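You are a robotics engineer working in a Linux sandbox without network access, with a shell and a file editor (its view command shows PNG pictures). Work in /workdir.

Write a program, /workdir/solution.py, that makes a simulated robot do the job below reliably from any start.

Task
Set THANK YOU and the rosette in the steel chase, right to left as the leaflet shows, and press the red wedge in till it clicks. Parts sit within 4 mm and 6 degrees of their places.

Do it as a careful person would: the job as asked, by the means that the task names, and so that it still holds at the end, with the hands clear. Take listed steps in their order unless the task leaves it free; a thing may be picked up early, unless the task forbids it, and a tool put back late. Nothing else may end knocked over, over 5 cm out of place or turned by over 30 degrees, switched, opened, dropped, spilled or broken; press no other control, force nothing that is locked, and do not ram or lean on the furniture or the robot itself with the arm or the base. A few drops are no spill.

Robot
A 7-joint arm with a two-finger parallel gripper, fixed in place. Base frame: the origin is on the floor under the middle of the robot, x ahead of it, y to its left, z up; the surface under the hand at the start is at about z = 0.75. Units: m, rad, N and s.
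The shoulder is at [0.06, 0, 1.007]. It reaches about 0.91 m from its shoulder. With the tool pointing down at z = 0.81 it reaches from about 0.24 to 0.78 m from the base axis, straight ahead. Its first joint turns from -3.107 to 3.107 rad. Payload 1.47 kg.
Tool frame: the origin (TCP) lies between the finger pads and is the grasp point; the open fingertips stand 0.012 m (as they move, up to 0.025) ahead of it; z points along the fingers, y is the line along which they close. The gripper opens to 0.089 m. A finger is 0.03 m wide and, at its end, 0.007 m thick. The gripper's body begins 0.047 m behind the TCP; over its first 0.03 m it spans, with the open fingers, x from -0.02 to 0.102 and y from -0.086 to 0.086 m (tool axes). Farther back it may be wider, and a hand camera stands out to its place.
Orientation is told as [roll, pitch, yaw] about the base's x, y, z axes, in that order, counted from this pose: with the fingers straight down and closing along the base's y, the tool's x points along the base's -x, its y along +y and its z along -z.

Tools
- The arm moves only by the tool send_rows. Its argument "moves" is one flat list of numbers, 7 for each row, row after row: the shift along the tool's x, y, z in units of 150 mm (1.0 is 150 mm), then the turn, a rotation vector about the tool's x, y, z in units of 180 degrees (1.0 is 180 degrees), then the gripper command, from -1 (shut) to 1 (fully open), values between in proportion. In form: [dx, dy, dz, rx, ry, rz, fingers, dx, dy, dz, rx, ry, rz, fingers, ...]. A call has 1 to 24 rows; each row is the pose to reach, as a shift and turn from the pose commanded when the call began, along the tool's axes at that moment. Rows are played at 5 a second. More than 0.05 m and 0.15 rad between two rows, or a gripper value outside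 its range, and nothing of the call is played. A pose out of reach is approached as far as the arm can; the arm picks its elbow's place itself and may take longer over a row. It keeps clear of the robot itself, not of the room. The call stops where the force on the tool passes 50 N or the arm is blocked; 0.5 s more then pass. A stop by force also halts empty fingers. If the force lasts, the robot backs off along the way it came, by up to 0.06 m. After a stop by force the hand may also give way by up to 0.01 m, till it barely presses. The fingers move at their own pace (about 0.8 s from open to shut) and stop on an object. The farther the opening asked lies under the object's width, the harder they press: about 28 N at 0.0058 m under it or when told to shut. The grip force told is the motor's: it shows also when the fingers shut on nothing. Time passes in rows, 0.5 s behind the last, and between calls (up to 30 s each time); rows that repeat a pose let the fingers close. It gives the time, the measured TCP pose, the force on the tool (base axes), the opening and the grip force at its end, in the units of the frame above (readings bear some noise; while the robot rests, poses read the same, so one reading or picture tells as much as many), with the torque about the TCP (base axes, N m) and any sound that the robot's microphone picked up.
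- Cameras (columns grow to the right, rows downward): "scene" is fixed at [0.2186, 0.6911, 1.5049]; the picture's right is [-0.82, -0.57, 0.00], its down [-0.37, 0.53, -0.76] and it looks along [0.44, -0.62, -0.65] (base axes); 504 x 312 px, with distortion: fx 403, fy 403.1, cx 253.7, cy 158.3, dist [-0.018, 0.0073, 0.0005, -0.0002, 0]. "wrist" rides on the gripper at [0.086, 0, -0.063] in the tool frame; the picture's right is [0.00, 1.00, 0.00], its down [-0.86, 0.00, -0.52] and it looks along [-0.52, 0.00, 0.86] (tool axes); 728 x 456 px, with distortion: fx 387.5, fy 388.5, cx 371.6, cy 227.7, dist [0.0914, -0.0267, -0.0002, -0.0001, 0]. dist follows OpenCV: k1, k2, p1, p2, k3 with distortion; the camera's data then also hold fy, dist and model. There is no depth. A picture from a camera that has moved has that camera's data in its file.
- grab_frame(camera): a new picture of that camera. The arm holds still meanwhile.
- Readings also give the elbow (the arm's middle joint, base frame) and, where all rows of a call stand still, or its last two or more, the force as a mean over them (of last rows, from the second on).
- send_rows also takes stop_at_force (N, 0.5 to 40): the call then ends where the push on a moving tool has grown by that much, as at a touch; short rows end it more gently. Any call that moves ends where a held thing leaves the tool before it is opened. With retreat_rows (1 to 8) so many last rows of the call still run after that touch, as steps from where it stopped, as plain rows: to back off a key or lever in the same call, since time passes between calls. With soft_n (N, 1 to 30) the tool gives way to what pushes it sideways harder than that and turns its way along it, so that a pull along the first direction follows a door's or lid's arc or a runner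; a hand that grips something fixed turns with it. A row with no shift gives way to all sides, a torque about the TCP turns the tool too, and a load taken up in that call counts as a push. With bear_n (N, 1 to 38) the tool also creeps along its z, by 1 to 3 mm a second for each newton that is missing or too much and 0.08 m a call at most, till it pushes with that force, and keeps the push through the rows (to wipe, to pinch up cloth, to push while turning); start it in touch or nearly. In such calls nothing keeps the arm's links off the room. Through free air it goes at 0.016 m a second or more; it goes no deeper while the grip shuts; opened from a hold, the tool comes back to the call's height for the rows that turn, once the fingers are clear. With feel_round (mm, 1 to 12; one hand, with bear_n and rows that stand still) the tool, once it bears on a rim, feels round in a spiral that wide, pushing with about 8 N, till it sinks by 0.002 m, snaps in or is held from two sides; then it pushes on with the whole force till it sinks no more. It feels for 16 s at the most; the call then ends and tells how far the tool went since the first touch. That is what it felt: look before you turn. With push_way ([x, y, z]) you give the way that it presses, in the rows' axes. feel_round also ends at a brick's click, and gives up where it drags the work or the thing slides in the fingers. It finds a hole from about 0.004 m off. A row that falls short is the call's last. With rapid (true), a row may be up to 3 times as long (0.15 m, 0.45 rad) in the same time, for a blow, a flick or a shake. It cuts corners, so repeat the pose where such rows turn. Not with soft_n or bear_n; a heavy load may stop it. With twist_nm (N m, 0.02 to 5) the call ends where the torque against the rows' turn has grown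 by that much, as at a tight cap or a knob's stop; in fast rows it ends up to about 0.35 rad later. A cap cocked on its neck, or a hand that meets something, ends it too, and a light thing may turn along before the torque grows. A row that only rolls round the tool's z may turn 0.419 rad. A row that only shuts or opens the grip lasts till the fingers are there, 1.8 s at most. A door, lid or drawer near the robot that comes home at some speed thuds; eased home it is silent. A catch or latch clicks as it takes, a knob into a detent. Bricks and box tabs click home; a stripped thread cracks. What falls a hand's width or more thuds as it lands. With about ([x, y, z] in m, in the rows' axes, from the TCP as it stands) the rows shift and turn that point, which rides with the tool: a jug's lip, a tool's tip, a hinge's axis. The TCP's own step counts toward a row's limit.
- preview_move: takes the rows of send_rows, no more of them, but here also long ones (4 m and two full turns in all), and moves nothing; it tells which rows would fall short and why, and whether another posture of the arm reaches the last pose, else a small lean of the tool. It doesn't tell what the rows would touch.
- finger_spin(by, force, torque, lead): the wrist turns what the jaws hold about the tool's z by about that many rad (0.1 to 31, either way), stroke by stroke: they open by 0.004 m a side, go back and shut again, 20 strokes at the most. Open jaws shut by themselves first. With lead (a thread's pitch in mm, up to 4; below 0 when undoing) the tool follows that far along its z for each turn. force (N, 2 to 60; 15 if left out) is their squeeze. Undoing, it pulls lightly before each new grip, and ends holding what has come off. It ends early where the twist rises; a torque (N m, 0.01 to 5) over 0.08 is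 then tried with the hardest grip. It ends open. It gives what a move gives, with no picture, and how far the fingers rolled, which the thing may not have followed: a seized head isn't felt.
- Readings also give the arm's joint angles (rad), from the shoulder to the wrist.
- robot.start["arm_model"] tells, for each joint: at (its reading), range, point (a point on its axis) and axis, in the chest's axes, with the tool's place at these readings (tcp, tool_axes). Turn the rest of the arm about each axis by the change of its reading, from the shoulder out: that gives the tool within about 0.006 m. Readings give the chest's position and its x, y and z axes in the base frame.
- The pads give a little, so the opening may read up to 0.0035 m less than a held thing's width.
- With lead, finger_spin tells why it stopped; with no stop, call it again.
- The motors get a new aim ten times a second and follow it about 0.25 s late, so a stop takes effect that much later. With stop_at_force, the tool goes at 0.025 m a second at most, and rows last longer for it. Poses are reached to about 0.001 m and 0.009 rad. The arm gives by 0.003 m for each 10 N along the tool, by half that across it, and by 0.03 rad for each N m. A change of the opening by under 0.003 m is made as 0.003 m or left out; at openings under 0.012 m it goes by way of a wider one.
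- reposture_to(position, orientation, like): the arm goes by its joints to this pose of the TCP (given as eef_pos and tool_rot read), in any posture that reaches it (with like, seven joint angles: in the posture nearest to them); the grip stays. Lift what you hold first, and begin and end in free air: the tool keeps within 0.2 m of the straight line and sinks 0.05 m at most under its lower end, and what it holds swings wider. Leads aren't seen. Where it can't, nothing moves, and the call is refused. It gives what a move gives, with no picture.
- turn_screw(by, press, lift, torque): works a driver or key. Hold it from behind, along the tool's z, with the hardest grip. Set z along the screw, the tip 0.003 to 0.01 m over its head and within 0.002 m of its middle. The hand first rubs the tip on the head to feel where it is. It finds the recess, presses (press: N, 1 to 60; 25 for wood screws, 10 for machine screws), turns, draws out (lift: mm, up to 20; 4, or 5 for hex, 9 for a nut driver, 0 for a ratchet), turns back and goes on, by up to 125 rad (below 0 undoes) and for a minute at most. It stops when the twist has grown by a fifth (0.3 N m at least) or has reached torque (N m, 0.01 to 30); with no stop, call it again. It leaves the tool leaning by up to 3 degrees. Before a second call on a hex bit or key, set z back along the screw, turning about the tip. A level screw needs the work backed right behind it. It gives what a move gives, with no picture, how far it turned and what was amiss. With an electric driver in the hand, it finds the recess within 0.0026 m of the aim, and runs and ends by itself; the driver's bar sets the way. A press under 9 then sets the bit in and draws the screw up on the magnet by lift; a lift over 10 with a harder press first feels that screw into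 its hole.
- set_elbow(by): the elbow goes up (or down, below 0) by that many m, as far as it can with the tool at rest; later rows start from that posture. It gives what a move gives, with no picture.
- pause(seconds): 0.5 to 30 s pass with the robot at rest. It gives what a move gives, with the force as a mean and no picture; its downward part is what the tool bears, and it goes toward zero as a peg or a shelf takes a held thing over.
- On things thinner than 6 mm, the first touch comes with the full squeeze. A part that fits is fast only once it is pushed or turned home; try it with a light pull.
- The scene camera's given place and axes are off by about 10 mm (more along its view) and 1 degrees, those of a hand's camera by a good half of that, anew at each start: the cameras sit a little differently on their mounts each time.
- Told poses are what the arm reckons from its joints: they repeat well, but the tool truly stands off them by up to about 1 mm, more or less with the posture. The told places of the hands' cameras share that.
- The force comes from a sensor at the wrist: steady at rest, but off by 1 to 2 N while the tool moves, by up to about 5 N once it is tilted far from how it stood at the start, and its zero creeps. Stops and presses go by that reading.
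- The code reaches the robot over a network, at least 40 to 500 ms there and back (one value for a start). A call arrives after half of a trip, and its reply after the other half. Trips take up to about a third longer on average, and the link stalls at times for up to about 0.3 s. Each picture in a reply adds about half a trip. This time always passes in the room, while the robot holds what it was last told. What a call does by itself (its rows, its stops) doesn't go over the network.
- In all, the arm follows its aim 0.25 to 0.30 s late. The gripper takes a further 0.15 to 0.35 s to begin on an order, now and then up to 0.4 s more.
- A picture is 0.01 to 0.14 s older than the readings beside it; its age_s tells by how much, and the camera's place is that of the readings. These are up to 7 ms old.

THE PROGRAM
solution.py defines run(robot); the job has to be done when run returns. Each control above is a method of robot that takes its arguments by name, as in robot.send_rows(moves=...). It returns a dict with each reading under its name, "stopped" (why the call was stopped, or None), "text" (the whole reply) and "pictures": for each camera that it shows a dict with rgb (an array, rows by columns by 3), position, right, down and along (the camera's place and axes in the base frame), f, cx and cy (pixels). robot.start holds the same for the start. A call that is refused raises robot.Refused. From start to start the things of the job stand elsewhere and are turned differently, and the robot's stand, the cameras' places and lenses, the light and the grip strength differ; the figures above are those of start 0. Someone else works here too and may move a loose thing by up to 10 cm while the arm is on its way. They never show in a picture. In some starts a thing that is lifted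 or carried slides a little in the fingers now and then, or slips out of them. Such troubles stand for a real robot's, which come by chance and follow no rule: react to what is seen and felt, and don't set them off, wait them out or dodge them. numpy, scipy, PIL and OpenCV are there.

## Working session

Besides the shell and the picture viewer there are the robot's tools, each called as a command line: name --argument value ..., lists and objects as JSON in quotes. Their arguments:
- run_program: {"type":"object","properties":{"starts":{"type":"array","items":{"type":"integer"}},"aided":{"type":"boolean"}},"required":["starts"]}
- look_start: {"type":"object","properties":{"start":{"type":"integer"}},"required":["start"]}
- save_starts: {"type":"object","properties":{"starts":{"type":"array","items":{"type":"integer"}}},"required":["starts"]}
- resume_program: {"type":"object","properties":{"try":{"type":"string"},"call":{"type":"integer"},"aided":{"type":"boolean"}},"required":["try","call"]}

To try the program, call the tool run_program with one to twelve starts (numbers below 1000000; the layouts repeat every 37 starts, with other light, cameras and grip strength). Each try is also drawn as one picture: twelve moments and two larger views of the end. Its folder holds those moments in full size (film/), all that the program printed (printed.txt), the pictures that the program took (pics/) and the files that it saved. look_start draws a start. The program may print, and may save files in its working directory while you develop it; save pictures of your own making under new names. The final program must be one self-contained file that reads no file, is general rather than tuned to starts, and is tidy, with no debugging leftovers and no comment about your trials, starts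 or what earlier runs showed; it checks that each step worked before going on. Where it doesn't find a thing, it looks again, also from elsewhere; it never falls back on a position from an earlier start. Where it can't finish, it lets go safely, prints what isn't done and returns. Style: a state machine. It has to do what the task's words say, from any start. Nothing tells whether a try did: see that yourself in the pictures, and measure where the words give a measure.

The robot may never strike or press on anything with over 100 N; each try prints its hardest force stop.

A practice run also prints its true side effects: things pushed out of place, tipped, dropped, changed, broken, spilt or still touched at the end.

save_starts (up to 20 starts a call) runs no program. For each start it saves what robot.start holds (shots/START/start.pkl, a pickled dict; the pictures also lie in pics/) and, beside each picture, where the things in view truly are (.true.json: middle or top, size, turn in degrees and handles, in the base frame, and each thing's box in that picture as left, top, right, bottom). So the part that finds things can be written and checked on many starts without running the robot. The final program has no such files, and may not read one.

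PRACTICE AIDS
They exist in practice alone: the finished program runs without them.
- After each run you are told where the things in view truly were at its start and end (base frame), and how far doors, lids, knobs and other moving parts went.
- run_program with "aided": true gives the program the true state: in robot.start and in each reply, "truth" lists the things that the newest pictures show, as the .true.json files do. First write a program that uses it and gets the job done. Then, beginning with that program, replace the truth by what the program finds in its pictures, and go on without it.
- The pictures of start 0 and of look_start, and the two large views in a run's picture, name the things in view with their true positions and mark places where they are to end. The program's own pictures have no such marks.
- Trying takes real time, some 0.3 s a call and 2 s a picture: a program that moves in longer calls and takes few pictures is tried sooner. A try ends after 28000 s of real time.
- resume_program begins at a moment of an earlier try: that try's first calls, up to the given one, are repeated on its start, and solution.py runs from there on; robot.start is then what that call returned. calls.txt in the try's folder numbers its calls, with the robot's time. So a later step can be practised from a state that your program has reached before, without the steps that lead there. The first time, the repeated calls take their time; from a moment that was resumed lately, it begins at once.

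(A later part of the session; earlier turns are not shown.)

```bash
        if joints is None:
            raise Snag
        if abs(arm.joints[2]) > 0.7:
            self.reposture(goal, joints)
        way = [self.bench.aloft(pose, load) for pose in arm.swing(arm.aim, goal, joints)[1:]]
        if not arm.follow(way + way[-1:]):
            raise Snag
        if not self.is_at(goal):
            self.reposture(goal, joints)
            if not (arm.line(goal) and self.is_at(goal)):
                raise Snag

    def is_at(self, goal):
        distance, angle = self.arm.tool.apart(goal)
        return distance < 3 * MM and angle < 0.03

    def reposture(self, goal, joints):
        """Unwind the arm, high above the goal."""
        start, end = (pose.shifted(EZ * max(0, DESK + 0.22 - pose.p[2])) for pose in (self.arm.aim, goal))
        while self.arm.chain.solve(end) is None and np.hypot(*end.p[:2]) > 0.4:
            end = end.shifted(-30 * MM * unit(end.p * (1, 1, 0)))
        if not (self.arm.line(start, 40 * MM) and self.arm.reposture(end, joints)):
            raise Snag

    def look(self, target, distance, yaw, pitch):
        """A picture of the target, from as near to the given direction as the arm gets."""
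        changes = sorted(itertools.product((0, 0.3, -0.3, 0.6, -0.6), (0, 0.2, 0.4, 0.6, 0.8)), key=np.linalg.norm)
        for aside, steeper in changes:
            pose = viewpoint(target, distance, yaw + aside, min(pitch + steeper, 0.7))
            raised = self.bench.aloft(pose, self.load())
            if raised.p[2] < pose.p[2] + 25 * MM and self.arm.chain.solve(raised) is not None:
                self.travel(raised)
                return [self.arm.picture()]
        return []

    def look_round(self, target, distance, yaw, pitch):
        """Pictures of the target from three sides."""
        yaws = sorted((yaw + k * 2.1 for k in (0, 1, -1)), key=lambda each: wrapped(each - bearing(target)))
        if self.arm.joints[6] < 0:
            yaws.reverse()
        return [picture for each in yaws for picture in self.look(target, distance, each, pitch)]

    def look_at_chase(self):
        chase = self.bench.chase
        across = heading(chase) + np.pi / 2 * np.sign(-wrapped(heading(chase)))
        return [picture for x, aside in ((50, 0.5), (-50, -0.5))
                for picture in self.look(chase.at((x * MM, 0, CHASE_TOP)), 0.24, across + aside, 0.35)]

    def let_go(self):
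        self.held = None
        self.arm.grip(self.move.width + 2 * RELEASE_PLAY)

    def still_held(self):
        return abs(self.arm.opening - self.move.width) < 4 * MM

    # Finding things

    def survey(self):
        """Look over the whole desk, and forget what was known."""
        if not self.allows('survey', 6):
            return self.finish
        bench, twist = self.bench, (0, 0.35, -0.35, 0.6, -0.6, 0.15)[self.count['survey'] - 1]
        self.rise()
        self.arm.asked = FULL_OPENING
        pictures = self.look(np.array([0.56, 0.04 + 0.3 * twist, DESK]), 0.46, twist / 2, 0.5)
        board = find_board(pictures) if pictures else None
        if board is None:
            return self.survey
        bench.board, bench.back = board, bench.back or board * Pose(p=(105 * MM, 0, 0))
        for x, y, yaw, pitch in ((20, 80, 0.7, 0.2), (0, 80, 2.3, 0.05), (-40, 0, 0, 0.45), (20, -80, -0.7, 0.2),
                                 (0, -80, -2.3, 0.05), (-170, 0, -1.4, 0.35)):
            pictures += self.look(board.at((x * MM, y * MM, 10 * MM)), 0.29, yaw + twist, pitch)
        self.calibrated = self.calibrated or calibrate(self.arm.optics, pictures, board.p)
        if not self.calibrated:
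            return self.survey
        bench.board, _ = fit_edges(pictures, BOARD_EDGES, find_board(pictures) or board, (8, 5, 3, 1.5), freedom=ON_DESK)
        bench.back, chase = find_back_edge(pictures, bench.board), find_chase(pictures)
        if chase is None:
            return self.survey
        bench.chase, bench.parts = chase, []
        self.studied.clear()
        close = self.look_at_chase()
        self.read_line(close)
        bench.parts += find_parts(pictures + close, bench.in_front, bench.parts, bench.cover())
        return self.choose

    def read_line(self, pictures):
        """Measure the chase and check which parts stand in it; False if the chase is not where it was."""
        bench = self.bench
        chase, support = fit_chase(pictures, bench.chase, boxes_of(bench.parts), (4, 3, 2, 1.5))
        if support < 0.3:
            return False
        bench.move_chase(chase)
        bench.parts = [part for part in bench.parts if not bench.is_set(part)]
        line = [Part(name, chase * place_of(name)) for name in LINE]
        for part in line:
            others = boxes_of(other for other in line if other is not part and bench.named(other.name))
            found = fit_in_line(pictures, part, bench.cover() + others)
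            if not bench.is_set(found):
                break
            bench.parts = [other for other in bench.parts if other is not bench.named(part.name)] + [found]
        return True

    def choose(self):
        """Decide what to handle next."""
        bench, name = self.bench, self.bench.next_name()
        if name is None:
            return self.press
        if name == 'wedge' and not self.count['line read']:
            return self.check_line
        part = bench.named(name) or next((part for part in bench.parts if not part.sure), None)
        if part is None:
            return self.survey
        blockers = bench.in_the_way(part) if part.sure else []
        self.part = blockers[0] if blockers else part
        if self.part not in self.studied and not (self.part.upright and self.part.merit > 1.1):
            return self.study
        self.move = self.planner.next_move_aside(self.part) if blockers else self.planner.next_move(part, part.sure)
        if self.move is None:
            return self.survey
        self.part = self.move.part
        return self.pick if self.allows(('pick', name), 14) else self.finish

    def study(self):
        """Look at the part from close by, then from farther off if it is not there."""
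        bench, part = self.bench, self.part
        if not self.allows('study', 80):
            return self.finish
        if part in bench.parts:
            bench.parts.remove(part)
        self.rise()
        self.arm.asked = FULL_OPENING
        face = part.pose.R[:, 2]
        lying = abs(face[2]) < 0.7
        yaw, pictures = bearing(face) if lying else heading(self.arm.tool), []
        place = np.r_[part.pose.p[:2], DESK + 15 * MM]
        for distance, radius, pitch in ((0.19, 40 * MM, -0.2 if lying else 0), (0.32, 160 * MM, 0.15)):
            pictures += self.look_round(place, distance, yaw + 1.0 * bool(pictures), pitch)
            found = find_parts(pictures, lambda points: bench.in_front(points)
                               & (np.linalg.norm((points - place)[..., :2], axis=-1) < radius),
                               bench.parts, bench.cover())
            bench.parts += found
            self.studied.update(other for other in found if np.linalg.norm(other.pose.p - place) < 40 * MM)
            if any(other.name == part.name or not (other.sure and part.sure) for other in found):
                return self.choose
        return self.survey

    def check_line(self):
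        """Read the whole line before it is locked."""
        self.arm.asked = FULL_OPENING
        if not self.read_line(self.look_at_chase()):
            return self.survey
        self.count['line read'] = self.bench.next_name() in ('wedge', None)
        return self.choose

    # Handling a part

    def pick(self):
        arm, bench, move, part = self.arm, self.bench, self.move, self.part
        self.rise()
        arm.asked = move.opening
        axes = part.pose.R @ move.grasp.R
        back = unit(EZ - axes[:, 1] * axes[2, 1])
        self.travel((part.pose * move.grasp).shifted(back * 45 * MM))
        self.studied.discard(part)
        seen = fit_again([arm.picture()], part, bench.cover(part), freedom=ON_DESK)
        part.merit = 0
        if seen is None or seen.pose.apart(part.pose)[0] > 4 * MM or seen.pose.apart(part.pose)[1] > 8 * DEG:
            return self.study
        part.pose = seen.pose
        grip = part.pose * move.grasp
        above = grip.shifted(back * 24 * MM)
        if not (arm.follow([above, above], 20 * MM) and arm.line(grip, 3 * MM, stop_at_force=7)):
            arm.line(above, 8 * MM)
            return self.study
        arm.grip(0)
        if abs(arm.opening - move.width) > (1.5 if part.sure else 4.5) * MM:
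            arm.grip(max(move.opening, arm.opening + 6 * MM))
            arm.line(above, 8 * MM)
            return self.study
        move.width, self.held = arm.opening, move.grasp.inverse()
        bench.parts.remove(part)
        if not arm.line(above, 6 * MM):
            raise Snag
        return self.align if move.sets else self.park

    def park(self):
        """Put the held part down on the free desk."""
        arm, move = self.arm, self.move
        goal = (move.goal * self.held.inverse()).shifted(EZ * 0.8 * MM)
        self.travel(goal)
        if not (arm.line(goal.shifted(EZ * 14 * MM)) and self.still_held()):
            raise Snag
        arm.line(goal, 1.5 * MM, stop_at_force=5)
        self.part.pose = move.goal
        self.let_go()
        self.bench.parts.append(self.part)
        self.rise()
        return self.study

    def measure_hold(self):
        """See how the part sits in the fingers and where the chase is; False if either is not found."""
        arm, bench = self.arm, self.bench
        arm.pause()
        picture = arm.picture()
        seen = fit_held(picture, replace(self.part, pose=arm.tool * self.held))
        if seen is None:
            return False
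        self.held = arm.tool.inverse() * seen.pose
        sideways = np.zeros((6, 2))
        sideways[:3, 0], sideways[5, 1] = bench.chase.R[:, 1], 1
        chase, support = fit_chase([picture], bench.chase, seen.boxes + boxes_of(bench.parts), (3, 2, 1.5, 1), sideways)
        if support > 0.45:
            bench.move_chase(chase)
        return support > 0.45

    def tool_for(self, x, y, z):
        """The tool's pose that has the held part this far from its place, along the chase's axes."""
        place = self.bench.chase * Pose(p=(x, y, z)) * place_of(self.part.name)
        twin = max(self.part.shape.twins, key=lambda twin: np.trace(self.move.goal.R.T @ place.R @ twin))
        return place * Pose(twin) * self.held.inverse()

    def lead_in(self):
        return 0 if self.part.name == 'wedge' else LEAD_IN

    def align(self):
        """Bring the held part over the channel, a little short of its place."""
        self.travel(self.tool_for(-self.lead_in(), 0, 0))
        if not self.measure_hold():
            return self.put_aside
        self.travel(self.tool_for(-self.lead_in(), 0, 0))
        self.count['insert'] = 0
        return self.insert

    def insert(self):
        """Lower the part between the rails, and slide it up to the one before."""
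        arm, bench, part = self.arm, self.bench, self.part
        if not self.allows('insert', 7):
            return self.put_aside
        aside = (0, 0, 0.4, -0.4, 0.8, -0.8, 0)[self.count['insert'] - 1] * MM
        lead, rails = self.lead_in(), CHASE_TOP - CHASE_FLOOR
        entry = rails + (17 * MM if part.name == 'wedge' else 3.5 * MM)
        if not arm.line(self.tool_for(-lead, aside, entry), 10 * MM):
            raise Snag
        if not self.measure_hold():
            return self.put_aside
        hand = hand_boxes(self.move.width + 2 * RELEASE_PLAY, self.move.width - 3 * MM)
        low = next((low for low in np.array([0, 1.5, 3]) * MM + RELEASE_HEIGHT
                    if hand.placed(self.tool_for(0, 0, low)).gap(bench.obstacles()) > -0.7 * MM), None)
        if low is None or arm.chain.solve(self.tool_for(0, 0, low)) is None:
            return self.put_aside
        start = self.tool_for(-lead, aside, entry)

        def in_line(tool):
            foot = (tool * self.held).p - EZ * part.shape.half[2]
            return (abs(bench.chase.local(foot)[1] - aside) < 0.2 * MM and abs(turn_of(tool.R @ start.R.T)[2]) < 0.007)

        if not (arm.line(start) and arm.settle(start, in_line)):
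            raise Snag
        end = self.tool_for(-lead, aside, low)
        for _ in range(2):
            if arm.line(Pose(arm.aim.R, np.r_[arm.aim.p[:2], end.p[2]]), 1.2 * MM, stop_at_force=5):
                break
            if not self.still_held():
                raise Snag
            if arm.tool.p[2] - end.p[2] + low > rails - 3 * MM:
                return self.insert
        if lead:
            arm.line(Pose(arm.aim.R, arm.aim.p + (self.tool_for(0, aside, low).p - end.p)), 1.5 * MM, stop_at_force=4)
        part.pose = self.tool_for(0, 0, 0) * self.held
        self.let_go()
        bench.parts.append(part)
        self.rise()
        return self.check_set

    def check_set(self):
        bench, part = self.bench, self.part
        self.arm.grip(50 * MM)
        seen = fit_in_line([self.arm.picture()], part, bench.cover(part))
        if not bench.is_set(seen):
            return self.study
        part.pose = seen.pose
        return self.choose

    def put_aside(self):
        """Put down a part that cannot be set as it is held."""
        if not self.still_held():
            raise Snag
        self.rise()
        goal = self.planner.spot_for(self.part, self.held.inverse(), self.arm.tool.R[2] @ self.held.R)
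        if goal is None:
            raise Snag
        self.move.goal = goal
        return self.park

    def recover(self):
        """After a motion went wrong: put down what is held, or look for it."""
        if self.held and self.still_held():
            return self.put_aside
        if not self.held:
            return self.survey
        self.part.pose, self.held = self.arm.tool * self.held, None
        return self.study

    # Locking

    def press(self):
        """Press the wedge down with the shut fingertips until it clicks."""
        arm, bench = self.arm, self.bench
        if not self.allows('press', 4):
            return self.finish
        wedge = bench.named('wedge')
        head = wedge.pose.at(EZ * wedge.shape.half[2])
        poses = [Pose(tool_axes(heading(bench.chase) + quarter * np.pi / 2), head + TIP_AHEAD * EZ) for quarter in range(4)]
        touch = next(pose for pose in sorted(poses, key=lambda pose: pose.apart(arm.tool)[1])
                     if arm.chain.solve(pose) is not None)
        self.rise()
        arm.grip(0)
        self.travel(touch)
        arm.line(touch.shifted(5 * MM * EZ), 10 * MM)
        for force in (24, 34):
            arm.line(touch.shifted(-22 * MM * EZ), 1.3 * MM, stop_at_force=force)
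            if any(sound in str(arm.reply.get('heard')) for sound in ('snap', 'click')):
                self.locked = True
                break
        self.rise()
        return self.inspect

    def inspect(self):
        self.arm.asked = FULL_OPENING
        if not self.read_line(self.look_at_chase()):
            return self.survey
        return self.finish if self.locked else self.choose

    def finish(self):
        """Put down what is held, take the hand clear, and say what is left undone."""
        arm = self.arm
        try:
            if self.held:
                arm.shift(-EZ * ((self.load().placed(arm.aim)).lowest() - DESK), stride=3 * MM, stop_at_force=5)
                self.let_go()
            arm.shift(EZ * max(0, DESK + 0.15 - arm.aim.p[2]))
        except self.refusal:
            print('Not done: the hand could not be taken clear.')
        missing = [name for name in LINE if not self.bench.chase or not self.bench.is_set(self.bench.named(name))]
        if missing:
            print('Not done: not seen set in the chase: ' + ', '.join(missing) + '.')
        if not self.locked:
            print('Not done: the wedge has not clicked home.')


def run(robot):
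    Job(robot).run()
E
```

```text
(no output)
```

```bash
cd /workdir; ls -la . src dev; wc -l src/*.py; cat dev/build.py; cat src/a_head.py src/b_things.py
```

```text
.:
total 88
drwxr-xr-x  8 agent agent  4096 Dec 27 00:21 .
drwxr-xr-x 22 root  root   4096 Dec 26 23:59 ..
drwxr-xr-x  2 agent agent  4096 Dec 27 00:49 dev
drwxr-xr-x  2 agent agent  4096 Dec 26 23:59 pics
drwxr-xr-x 20 agent agent  4096 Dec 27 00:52 runs
drwxr-xr-x 39 agent agent  4096 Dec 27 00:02 shots
-rw-r--r--  1 agent agent 54059 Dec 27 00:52 solution.py
drwxr-xr-x  2 agent agent  4096 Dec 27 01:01 src
drwxr-xr-x  3 agent agent  4096 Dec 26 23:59 start0

dev:
total 1448
drwxr-xr-x 2 agent agent   4096 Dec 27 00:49 .
drwxr-xr-x 8 agent agent   4096 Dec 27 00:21 ..
-rw-r--r-- 1 agent agent   4052 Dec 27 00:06 base.py
-rw-r--r-- 1 agent agent    304 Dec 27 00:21 build.py
-rw-r--r-- 1 agent agent   3864 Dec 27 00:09 cam.py
-rw-r--r-- 1 agent agent    978 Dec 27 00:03 ex1.py
-rw-r--r-- 1 agent agent   1531 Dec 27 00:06 ex2.py
-rw-r--r-- 1 agent agent    868 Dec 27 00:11 ex3.py
-rw-r--r-- 1 agent agent   3117 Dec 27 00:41 ex4.py
-rw-r--r-- 1 agent agent    610 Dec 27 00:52 ex5.py
-rw-r--r-- 1 agent agent    176 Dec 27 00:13 fix0.npy
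-rw-r--r-- 1 agent agent    176 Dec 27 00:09 fix1.npy
-rw-r--r-- 1 agent agent    176 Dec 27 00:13 fix11.npy
-rw-r--r-- 1 agent agent    176 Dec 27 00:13 fix2.npy
-rw-r--r-- 1 agent agent    176 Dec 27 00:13 fix24.npy
-rw-r--r-- 1 agent agent    176 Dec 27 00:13 fix30.npy
-rw-r--r-- 1 agent agent    176 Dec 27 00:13 fix35.npy
-rw-r--r-- 1 agent agent   1330 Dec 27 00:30 hk.py
-rw-r--r-- 1 agent agent 650500 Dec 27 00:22 m1.png
-rw-r--r-- 1 agent agent 655315 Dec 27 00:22 m2.png
-rw-r--r-- 1 agent agent    713 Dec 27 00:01 montage.py
-rw-r--r-- 1 agent agent  52115 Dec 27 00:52 sol.py
-rw-r--r-- 1 agent agent   1067 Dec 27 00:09 t1.py
-rw-r--r-- 1 agent agent   1575 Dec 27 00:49 t10.py
-rw-r--r-- 1 agent agent   1053 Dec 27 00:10 t2.py
-rw-r--r-- 1 agent agent   1011 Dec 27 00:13 t3.py
-rw-r--r-- 1 agent agent   1247 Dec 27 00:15 t4.py
-rw-r--r-- 1 agent agent   2437 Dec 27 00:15 t5.py
-rw-r--r-- 1 agent agent    940 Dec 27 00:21 t6.py
-rw-r--r-- 1 agent agent   2004 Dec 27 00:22 t7.py
-rw-r--r-- 1 agent agent   1563 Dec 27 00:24 t8.py
-rw-r--r-- 1 agent agent    389 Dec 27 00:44 t9.py
-rw-r--r-- 1 agent agent   1739 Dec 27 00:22 util.py

src:
total 104
drwxr-xr-x 2 agent agent  4096 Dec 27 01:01 .
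drwxr-xr-x 8 agent agent  4096 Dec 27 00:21 ..
-rw-r--r-- 1 agent agent  5212 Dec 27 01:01 a_head.py
-rw-r--r-- 1 agent agent 10650 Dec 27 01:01 b_things.py
-rw-r--r-- 1 agent agent 19406 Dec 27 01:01 c_vision.py
-rw-r--r-- 1 agent agent 12510 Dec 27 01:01 d_find.py
-rw-r--r-- 1 agent agent  6679 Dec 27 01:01 e_arm.py
-rw-r--r-- 1 agent agent 11955 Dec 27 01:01 f_plan.py
-rw-r--r-- 1 agent agent 17672 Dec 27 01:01 g_job.py
  144 src/a_head.py
  208 src/b_things.py
  383 src/c_vision.py
  253 src/d_find.py
  137 src/e_arm.py
  246 src/f_plan.py
  403 src/g_job.py
 1774 total
import glob,sys
src=''.join(open(f).read() for f in sorted(glob.glob('/workdir/src/*.py')))
open('/workdir/dev/sol.py','w').write(src)
if len(sys.argv)>1:
    extra=''.join('\n\n'+open(f'/workdir/dev/{n}').read() for n in sys.argv[1:] if n!='final')
    open('/workdir/solution.py','w').write(src+extra)
"""Set THANK YOU and the rosette in the steel chase and lock the line with the red wedge.

Everything is measured with the hand camera, which is first calibrated on the desk itself.
A part's frame has its origin in the part's middle, x along its width, y towards the top of
its letter and z out of its face. The chase's frame lies on the desk and has the same axes
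as the letters set in it: the line begins at +x, by the arrow, and the wedge ends it at -x.
"""
import itertools
from collections import Counter
from dataclasses import dataclass, replace
from functools import cached_property, lru_cache

import cv2
import numpy as np
from scipy.optimize import least_squares
from scipy.spatial.transform import Rotation

MM = 0.001
DEG = np.pi / 180
EX, EY, EZ = np.eye(3)


# ---------------------------------------------------------------- geometry

def turn(vector):
    return cv2.Rodrigues(np.asarray(vector, float))[0]


def turn_of(matrix):
    return Rotation.from_matrix(matrix).as_rotvec()


def unit(vector):
    return vector / np.maximum(np.linalg.norm(vector, axis=-1, keepdims=True), 1e-12)


def ramp(value, low, high):
    return np.clip((value - low) / (high - low), 0, 1)


def wrapped(angle):
    return (angle + np.pi) % (2 * np.pi) - np.pi


def bearing(vector):
    return np.arctan2(vector[1], vector[0])


def lattice(origin, step_x, step_y, columns, rows):
    return origin + np.arange(columns)[:, None] * step_x + np.arange(rows)[:, None, None] * step_y


class Pose:
    """A rigid frame: the columns of R are its axes and p is its origin."""

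    def __init__(self, R=np.eye(3), p=(0, 0, 0)):
        self.R, self.p = np.array(R, float), np.array(p, float)

    def __mul__(self, other):
        return Pose(self.R @ other.R, self.at(other.p))

    def inverse(self):
        return Pose(self.R.T, -self.p @ self.R)

    def at(self, points):
        return np.asarray(points) @ self.R.T + self.p

    def local(self, points):
        return (np.asarray(points) - self.p) @ self.R

    def shifted(self, vector):
        return Pose(self.R, self.p + vector)

    def towards(self, other, share):
        return Pose(self.R @ turn(turn_of(self.R.T @ other.R) * share), self.p + (other.p - self.p) * share)

    def apart(self, other):
        return np.linalg.norm(self.p - other.p), np.linalg.norm(turn_of(self.R.T @ other.R))


CORNER_SIGNS = np.array(list(itertools.product((-1, 1), repeat=3)))
QUARTER_TURNS = np.round(Rotation.create_group('O').as_matrix())


class Boxes:
    """A set of oriented boxes."""

    def __init__(self, R, middle, half):
        self.R, self.middle, self.half = R, middle, half

    @classmethod
    def of(cls, *spans):
        """Boxes along the axes, each given as (x0, x1, y0, y1, z0, z1) in mm."""
        ends = np.array(spans, float).reshape(-1, 3, 2) * MM
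        return cls(np.tile(np.eye(3), (len(ends), 1, 1)), ends.mean(2), np.ptp(ends, axis=2) / 2)

    def __add__(self, other):
        return Boxes(np.concatenate([self.R, other.R]), np.concatenate([self.middle, other.middle]),
                     np.concatenate([self.half, other.half]))

    def __getitem__(self, which):
        return Boxes(self.R[which], self.middle[which], self.half[which])

    def placed(self, pose):
        return Boxes(pose.R @ self.R, pose.at(self.middle), self.half)

    def corners(self):
        return self.middle[:, None] + (CORNER_SIGNS * self.half[:, None]) @ self.R.transpose(0, 2, 1)

    def lowest(self):
        return self.corners()[..., 2].min()

    def gaps(self, other, shifts=None):
        """Separation of each of these boxes from each of the others; below 0 where they overlap.

        With shifts, a last axis holds the separations for each shift of these boxes.
        """
        mine = self.R.transpose(0, 2, 1)[:, None]
        theirs = other.R.transpose(0, 2, 1)[None]
        crossed = np.cross(mine[:, :, :, None], theirs[:, :, None])
        crossed = crossed.reshape(len(self.half), len(other.half), 9, 3)
        size = crossed.shape[:2] + (3, 3)
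        crossed = np.where(np.linalg.norm(crossed, axis=-1, keepdims=True) > 1e-3, unit(crossed), EZ)
        axes = np.concatenate([np.broadcast_to(mine, size), np.broadcast_to(theirs, size), crossed], 2)
        between = axes @ (other.middle[None] - self.middle[:, None])[..., None]
        reach = (np.abs(axes @ self.R[:, None]) @ self.half[:, None, :, None]
                 + np.abs(axes @ other.R[None]) @ other.half[None, :, :, None])
        if shifts is None:
            return (np.abs(between) - reach).max(2)[..., 0]
        return (np.abs(between - axes @ shifts.T) - reach).max(2)

    def gap(self, other):
        return self.gaps(other).min(initial=1)

    def hide(self, points, eye):
        """Which of the points lie behind a box, as seen from the eye."""
        start = (points[None] - self.middle[:, None]) @ self.R
        way = (eye - points)[None] @ self.R + 1e-12
        first, second = (-self.half[:, None] - start) / way, (self.half[:, None] - start) / way
        enter, leave = np.minimum(first, second).max(2), np.maximum(first, second).min(2)
        return ((enter < leave) & (leave > 0) & (enter < 1)).any(0)


NOTHING = Boxes.of()


# ---------------------------------------------------------------- the hand and the things

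DESK = 0.75
TOOL_DOWN = np.diag([-1.0, 1.0, -1.0])
FULL_OPENING = 89 * MM
FINGER_HALF_WIDTH = 15 * MM
TIP_AHEAD = 25 * MM
CAMERA_PLACE = np.array([86, 0, -63]) * MM
CAMERA_AXIS = np.array([-0.517, 0, 0.856])


def tip_ahead(opening):
    """How far the fingertips stand ahead of the TCP."""
    return np.interp(opening / MM, [0, 24, 35, 50, 70, 89], [24.5, 25, 24.6, 22.9, 18.7, 12.3]) * MM


def hand_boxes(opening, closed_to=None):
    """The hand in the tool frame, pads first, with the room that the pads sweep as they close."""
    tip, out = tip_ahead(opening) / MM, opening / MM / 2
    inner = out if closed_to is None else closed_to / MM / 2
    finger = [(-15, 15, inner, out + 7, -20, tip), (-9, 9, out + 2, out + 13.5, -20, tip - 9),
              (-17, 17, out + 1, out + 28, -47, tip - 42)]
    spans = [(x0, x1, side * y0, side * y1, z0, z1)
             for x0, x1, y0, y1, z0, z1 in finger for side in (1, -1)]
    return Boxes.of(*spans, (-24, 106, -90, 90, -80, -43), (-42, 106, -90, 90, -150, -77),
                    (-52, 52, -60, 60, -300, -150))


LINE = ['T', 'H', 'A', 'N', 'K', 'blank', 'Y', 'O', 'U', 'rosette', 'wedge']
SPARES = ['S', 'R', 'E']
WIDTH = dict(T=18, H=20, A=21, N=20, K=20, blank=12, Y=20, O=21, U=20, rosette=27, wedge=20, S=18, R=19.5, E=17)
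TWO_WAY = {'N', 'O', 'rosette', 'blank', 'wedge'}

# Mirrored outlines as x, y pairs in mm; a second outline is a hole.
GLYPHS = {
    'T': [(-6.1, 10, 6.1, 10, 6.1, 6.1, 2.8, 6.1, 2.8, -10, -2.8, -10, -2.8, 6.1, -6.1, 6.1)],
    'H': [(-7, 10, -1.3, 10, -1.3, 2.9, 1.3, 2.9, 1.3, 10, 7, 10, 7, -10, 1.3, -10, 1.3, -1,
           -1.3, -1, -1.3, -10, -7, -10)],
    'A': [(-5, 10, 5, 10, 7.7, -10, 2.1, -10, 1.6, -6.6, -1.6, -6.6, -2.1, -10, -7.7, -10),
          (0, 6.7, 1.2, -3.3, -1.2, -3.3)],
    'N': [(-7, 10, -1.5, 10, -1.5, 0.2, 1.4, 10, 7, 10, 7, -10, 1.5, -10, 1.5, 0.2, -1.7, -10, -7, -10)],
    'K': [(-6.4, 10, -0.9, 10, 1.4, 2.2, 1.4, 10, 7, 10, 7, -10, 1.4, -10, 1.4, -0.2, -1.2, -10,
           -7, -10, -3.5, 1.1)],
    'Y': [(-7, 10, -1.6, 10, 0, 3.7, 1.6, 10, 7, 10, 2.7, -4.6, 2.7, -10, -2.7, -10, -2.7, -4.6)],
    'O': [(-2.5, 10, 2.5, 10, 5.9, 8.4, 7.5, 5, 7.5, -5, 5.9, -8.4, 2.5, -10, -2.5, -10, -5.9, -8.4,
           -7.5, -5, -7.5, 5, -5.9, 8.4), (0, 6.3, 1.4, 5.4, 1.4, -5.4, 0, -6.3, -1.4, -5.4, -1.4, 5.4)],
    'U': [(-7, 10, -1.3, 10, -1.3, -5.4, 0, -6.3, 1.3, -5.4, 1.3, 10, 7, 10, 7, -5, 5.6, -8.5, 2.5, -10,
           -2.5, -10, -5.6, -8.5, -7, -5)],
    'S': [(-6, 4, -5, 8.2, -1.5, 10, 2, 10, 5, 8.3, 6, 4.5, 4.5, 1, -0.8, -3.2, -1.2, -5.4, 0, -6.2,
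           1.2, -5.4, 1.2, -2.4, 6, -2.4, 5.4, -7.8, 2, -10, -2, -10, -5.2, -8, -6.1, -4.4, -4.6, -1,
           0.8, 3.4, 1.1, 5.6, 0, 6.3, -1.1, 5.6, -1.1, 4)],
    'R': [(6.7, 10, 6.7, -10, 1.2, -10, 1.2, -0.8, -1, -1, -1, -10, -6.4, -10, -6.4, -2.4, -4.4, 0.8,
           -6.7, 3.4, -6.4, 7.6, -3, 10), (1.2, 6.4, 1.2, 2.5, -1.3, 2.8, -1.3, 6.1)],
    'E': [(-5.5, 10, 5.6, 10, 5.6, -10, -5.6, -10, -5.6, -6, 0, -6, 0, -1.6, -5.2, -1.6, -5.2, 2.3,
           0, 2.3, 0, 6, -5.5, 6)],
    'rosette': [tuple(c for a in np.arange(64) * np.pi / 32 for c in
                      (radius + 0.4 * np.cos(16 * a)) * np.array([np.cos(a), np.sin(a)]))
                for radius in (10, 8.6)],
}
GLYPH_STEP = 0.5 * MM

# Colour mixes in which the inside of an edge outshines its outside; 0 stands for any change.
BRIGHT = np.array([0.4, 0.35, 0.25])
DARK = -BRIGHT
WARM = np.array([1.0, 0, -1.0])
RED = np.array([0.7, -0.7, 0])
ANY = np.zeros(3)
WOOD_CLASS, FACE_CLASS, RED_CLASS = range(3)


def outline(ring, facing, mix, spacing, beyond=None, flip=False):
    """Edge samples round a flat ring of points.

    Each row holds the point, the way out of the ring, the face's normal, the normal of the face
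    beyond the edge (0 for a marking) and the colour mix.
    """
    ring = np.asarray(ring, float)
    sense = np.sign(np.cross(ring, np.roll(ring, -1, 0)).sum(0) @ facing) * (-1 if flip else 1)
    rows = []
    for a, b in zip(ring, np.roll(ring, -1, 0)):
        count = max(1, round(np.linalg.norm(b - a) / spacing))
        out = unit(np.cross(b - a, facing)) * sense
        other = np.zeros(3) if beyond is None else beyond(out)
        rows += [np.r_[a + (b - a) * (k + 0.5) / count, out, facing, other, mix] for k in range(count)]
    return np.array(rows)


def level_ring(pairs, height):
    return np.array([(x, y, height) for x, y in np.reshape(pairs, (-1, 2))]) * MM


def rectangle(x0, x1, y0, y1, height):
    return level_ring((x0, y0, x1, y0, x1, y1, x0, y1), height)


def prism_outline(section, half_depth, mix):
    """Silhouette samples of a convex x-z section (mm) drawn out along y."""
    section = np.array(section, float)
    ends = [np.insert(section, 1, side * half_depth, axis=1) * MM for side in (1, -1)]
    middle = ends[0].mean(0) * (1, 0, 1)
    sides = [np.array([ends[0][k - 1], ends[0][k], ends[1][k], ends[1][k - 1]]) for k in range(len(section))]
    faces = ends + sides
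    normals = unit(np.array([np.cross(f[1] - f[0], f[2] - f[1]) for f in faces]))
    normals *= np.sign([(f[0] - middle) @ n for f, n in zip(faces, normals)])[:, None]
    offsets = np.array([f[0] @ n for f, n in zip(faces, normals)])
    rows = []
    for k, face in enumerate(faces):
        samples = outline(face, normals[k], mix, 3.5 * MM)
        distance = np.abs(samples[:, :3] @ normals.T - offsets) + (np.arange(len(faces)) == k)
        samples[:, 9:12] = normals[distance.argmin(1)]
        rows.append(samples)
    return np.vstack(rows)


def upright_section(half_width, low, high):
    return [(-half_width, low), (half_width, low), (half_width, high), (-half_width, high)]


def skin(boxes, kind, top_kind, count=5):
    """Surface patches of boxes: point, normal, area in mm^2 and colour class."""
    steps = (np.arange(count) + 0.5) / count * 2 - 1
    rows = []
    for middle, half in zip(boxes.middle, boxes.half):
        for axis, sign, a, b in itertools.product(range(3), (1, -1), steps, steps):
            normal = sign * np.eye(3)[axis]
            point = middle + half * np.roll([sign, a, b], axis)
            area = 4 * half.prod() / half[axis] / count ** 2 / MM ** 2
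            covered = (np.abs(point + normal * MM - boxes.middle) < boxes.half).all(1).any()
            if not covered:
                rows.append(np.r_[point, normal, area, top_kind if normal[2] > 0 else kind])
    return np.array(rows, np.float32)


class Shape:
    """What a part looks like and how much room it takes."""

    def __init__(self, name):
        self.name = name
        half = WIDTH.get(name, 20) / 2
        if name == 'wedge':
            self.boxes = Boxes.of((-half, half, -12, 12, -12, 4.6), (-8, 8, -8, 8, 4.6, 17.8),
                                  (-7, 7, -12, 12, -17.8, -12))
            body = [(-5.8, -17.8), (5.8, -17.8), (9.8, -11.8), (9.8, 4.6), (-9.8, 4.6), (-9.8, -11.8)]
            self.edges = np.vstack([prism_outline(body, 11.9, RED),
                                    prism_outline(upright_section(7.6, 4.6, 17.5), 7.6, RED)])
            self.skin = skin(self.boxes, RED_CLASS, RED_CLASS, 4)
        elif name == 'blank':
            self.boxes = Boxes.of((-half, half, -12, 12, -9.75, 9.75))
            self.edges = prism_outline(upright_section(half, -9.75, 9.75), 12, WARM)
            self.skin = skin(self.boxes, WOOD_CLASS, WOOD_CLASS)
        else:
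            self.boxes = Boxes.of((-half, half, -12, 12, -11.6, 11.6))
            wood = prism_outline(upright_section(half - 0.2, -11.6, 10.4), 11.9, WARM)
            rings = [outline(level_ring(ring, 11.6), EZ, BRIGHT, 3 * MM, flip=k > 0)
                     for k, ring in enumerate(GLYPHS.get(name, []))]
            rim = outline(rectangle(0.3 - half, half - 0.3, -11.8, 11.8, 11.4), EZ, DARK, 3.5 * MM)
            self.edges = np.vstack([wood[wood[:, 8] < 0.5], rim] + rings)
            self.skin = skin(self.boxes, WOOD_CLASS, FACE_CLASS)
        self.plain_edges = self.edges[(self.edges[:, 12:] != BRIGHT).any(1)]
        self.half = np.abs(self.boxes.corners()).max((0, 1))
        self.twins = [np.eye(3)]
        if name in TWO_WAY:
            self.twins += [np.diag([-1.0, -1.0, 1.0])]
        if name == 'blank':
            self.twins += [np.diag([1.0, -1.0, -1.0]), np.diag([-1.0, 1.0, -1.0])]

    @cached_property
    def glyph(self):
        """The face as a small picture, 23 mm square, with x to the right and y down."""
        fine = np.zeros((470, 470), np.uint8)
        for k, ring in enumerate(GLYPHS[self.name]):
            corners = np.round(np.reshape(ring, (-1, 2)) * 20 + 234.5).astype(np.int32)
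            cv2.fillPoly(fine, [corners], 0 if k else 255)
        if self.name == 'rosette':
            cv2.circle(fine, (235, 235), 136, 150, 26)
            cv2.circle(fine, (235, 235), 90, 55, -1)
        small = cv2.resize(fine.astype(np.float32), (47, 47), interpolation=cv2.INTER_AREA)
        return cv2.GaussianBlur(small, (0, 0), 1.3)


shape_of = lru_cache(None)(Shape)

CHASE_TOP = 14 * MM
CHASE_FLOOR = 4 * MM
LINE_START = 111.3 * MM
LINE_END = -110.9 * MM
CHASE_BOXES = Boxes.of((-124, 124, 12.6, 30.5, 0, 14), (-124, 124, -30.5, -12.6, 0, 14),
                       (111.3, 124, -13, 13, 0, 14), (-124, -110.9, -13, 13, 0, 14), (-124, 124, -13, 13, 0, 4))
CHASE_MARKS = [rectangle(-109.6, -91.5, 15.3, 26.7, 14), rectangle(-109.6, -91.5, -26.7, -15.3, 14)]
CHASE_ARROW = level_ring((79.6, -21.5, 91.6, -15.5, 91.6, -19.5, 109.6, -19.5, 109.6, -23.5, 91.6, -23.5,
                          91.6, -27.5), 14)
CHASE_EDGES = np.vstack([outline(rectangle(-123.8, 123.8, -30.4, 30.4, 14), EZ, ANY, 4 * MM),
                         outline(rectangle(-110.9, 111.3, -12.7, 12.7, 14), EZ, ANY, 4 * MM),
                         outline(CHASE_ARROW, EZ, BRIGHT, 2 * MM)]
                        + [outline(mark, EZ, RED, 2 * MM) for mark in CHASE_MARKS])

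BOARD_TOP = 8 * MM
BOARD_BOXES = Boxes.of((-88, 88, -132, 132, 0, 8), *[(x - 1.5, x + 1.5, -131, 131, 8, 11)
                                                     for x in (-84, -28, 28, 84)])
BOARD_EDGES = outline(rectangle(-88, 88, -132, 132, 7.5), EZ, ANY, 6 * MM)

# Room to keep free for the stamp case, its knob and the leaflet behind the board, and the tools beside it.
BEHIND_BOXES = Boxes.of((0, 300, -400, 400, 0, 44), (28, 300, -400, 400, 0, 64), (96, 300, -250, 600, 0, 110),
                        (120, 300, -250, 600, 0, 300))
BESIDE_BOXES = Boxes.of((-185, 120, -700, -335, 0, 95))
DESK_BOX = Boxes.of((-2000, 2000, -2000, 2000, -200, 0))
```

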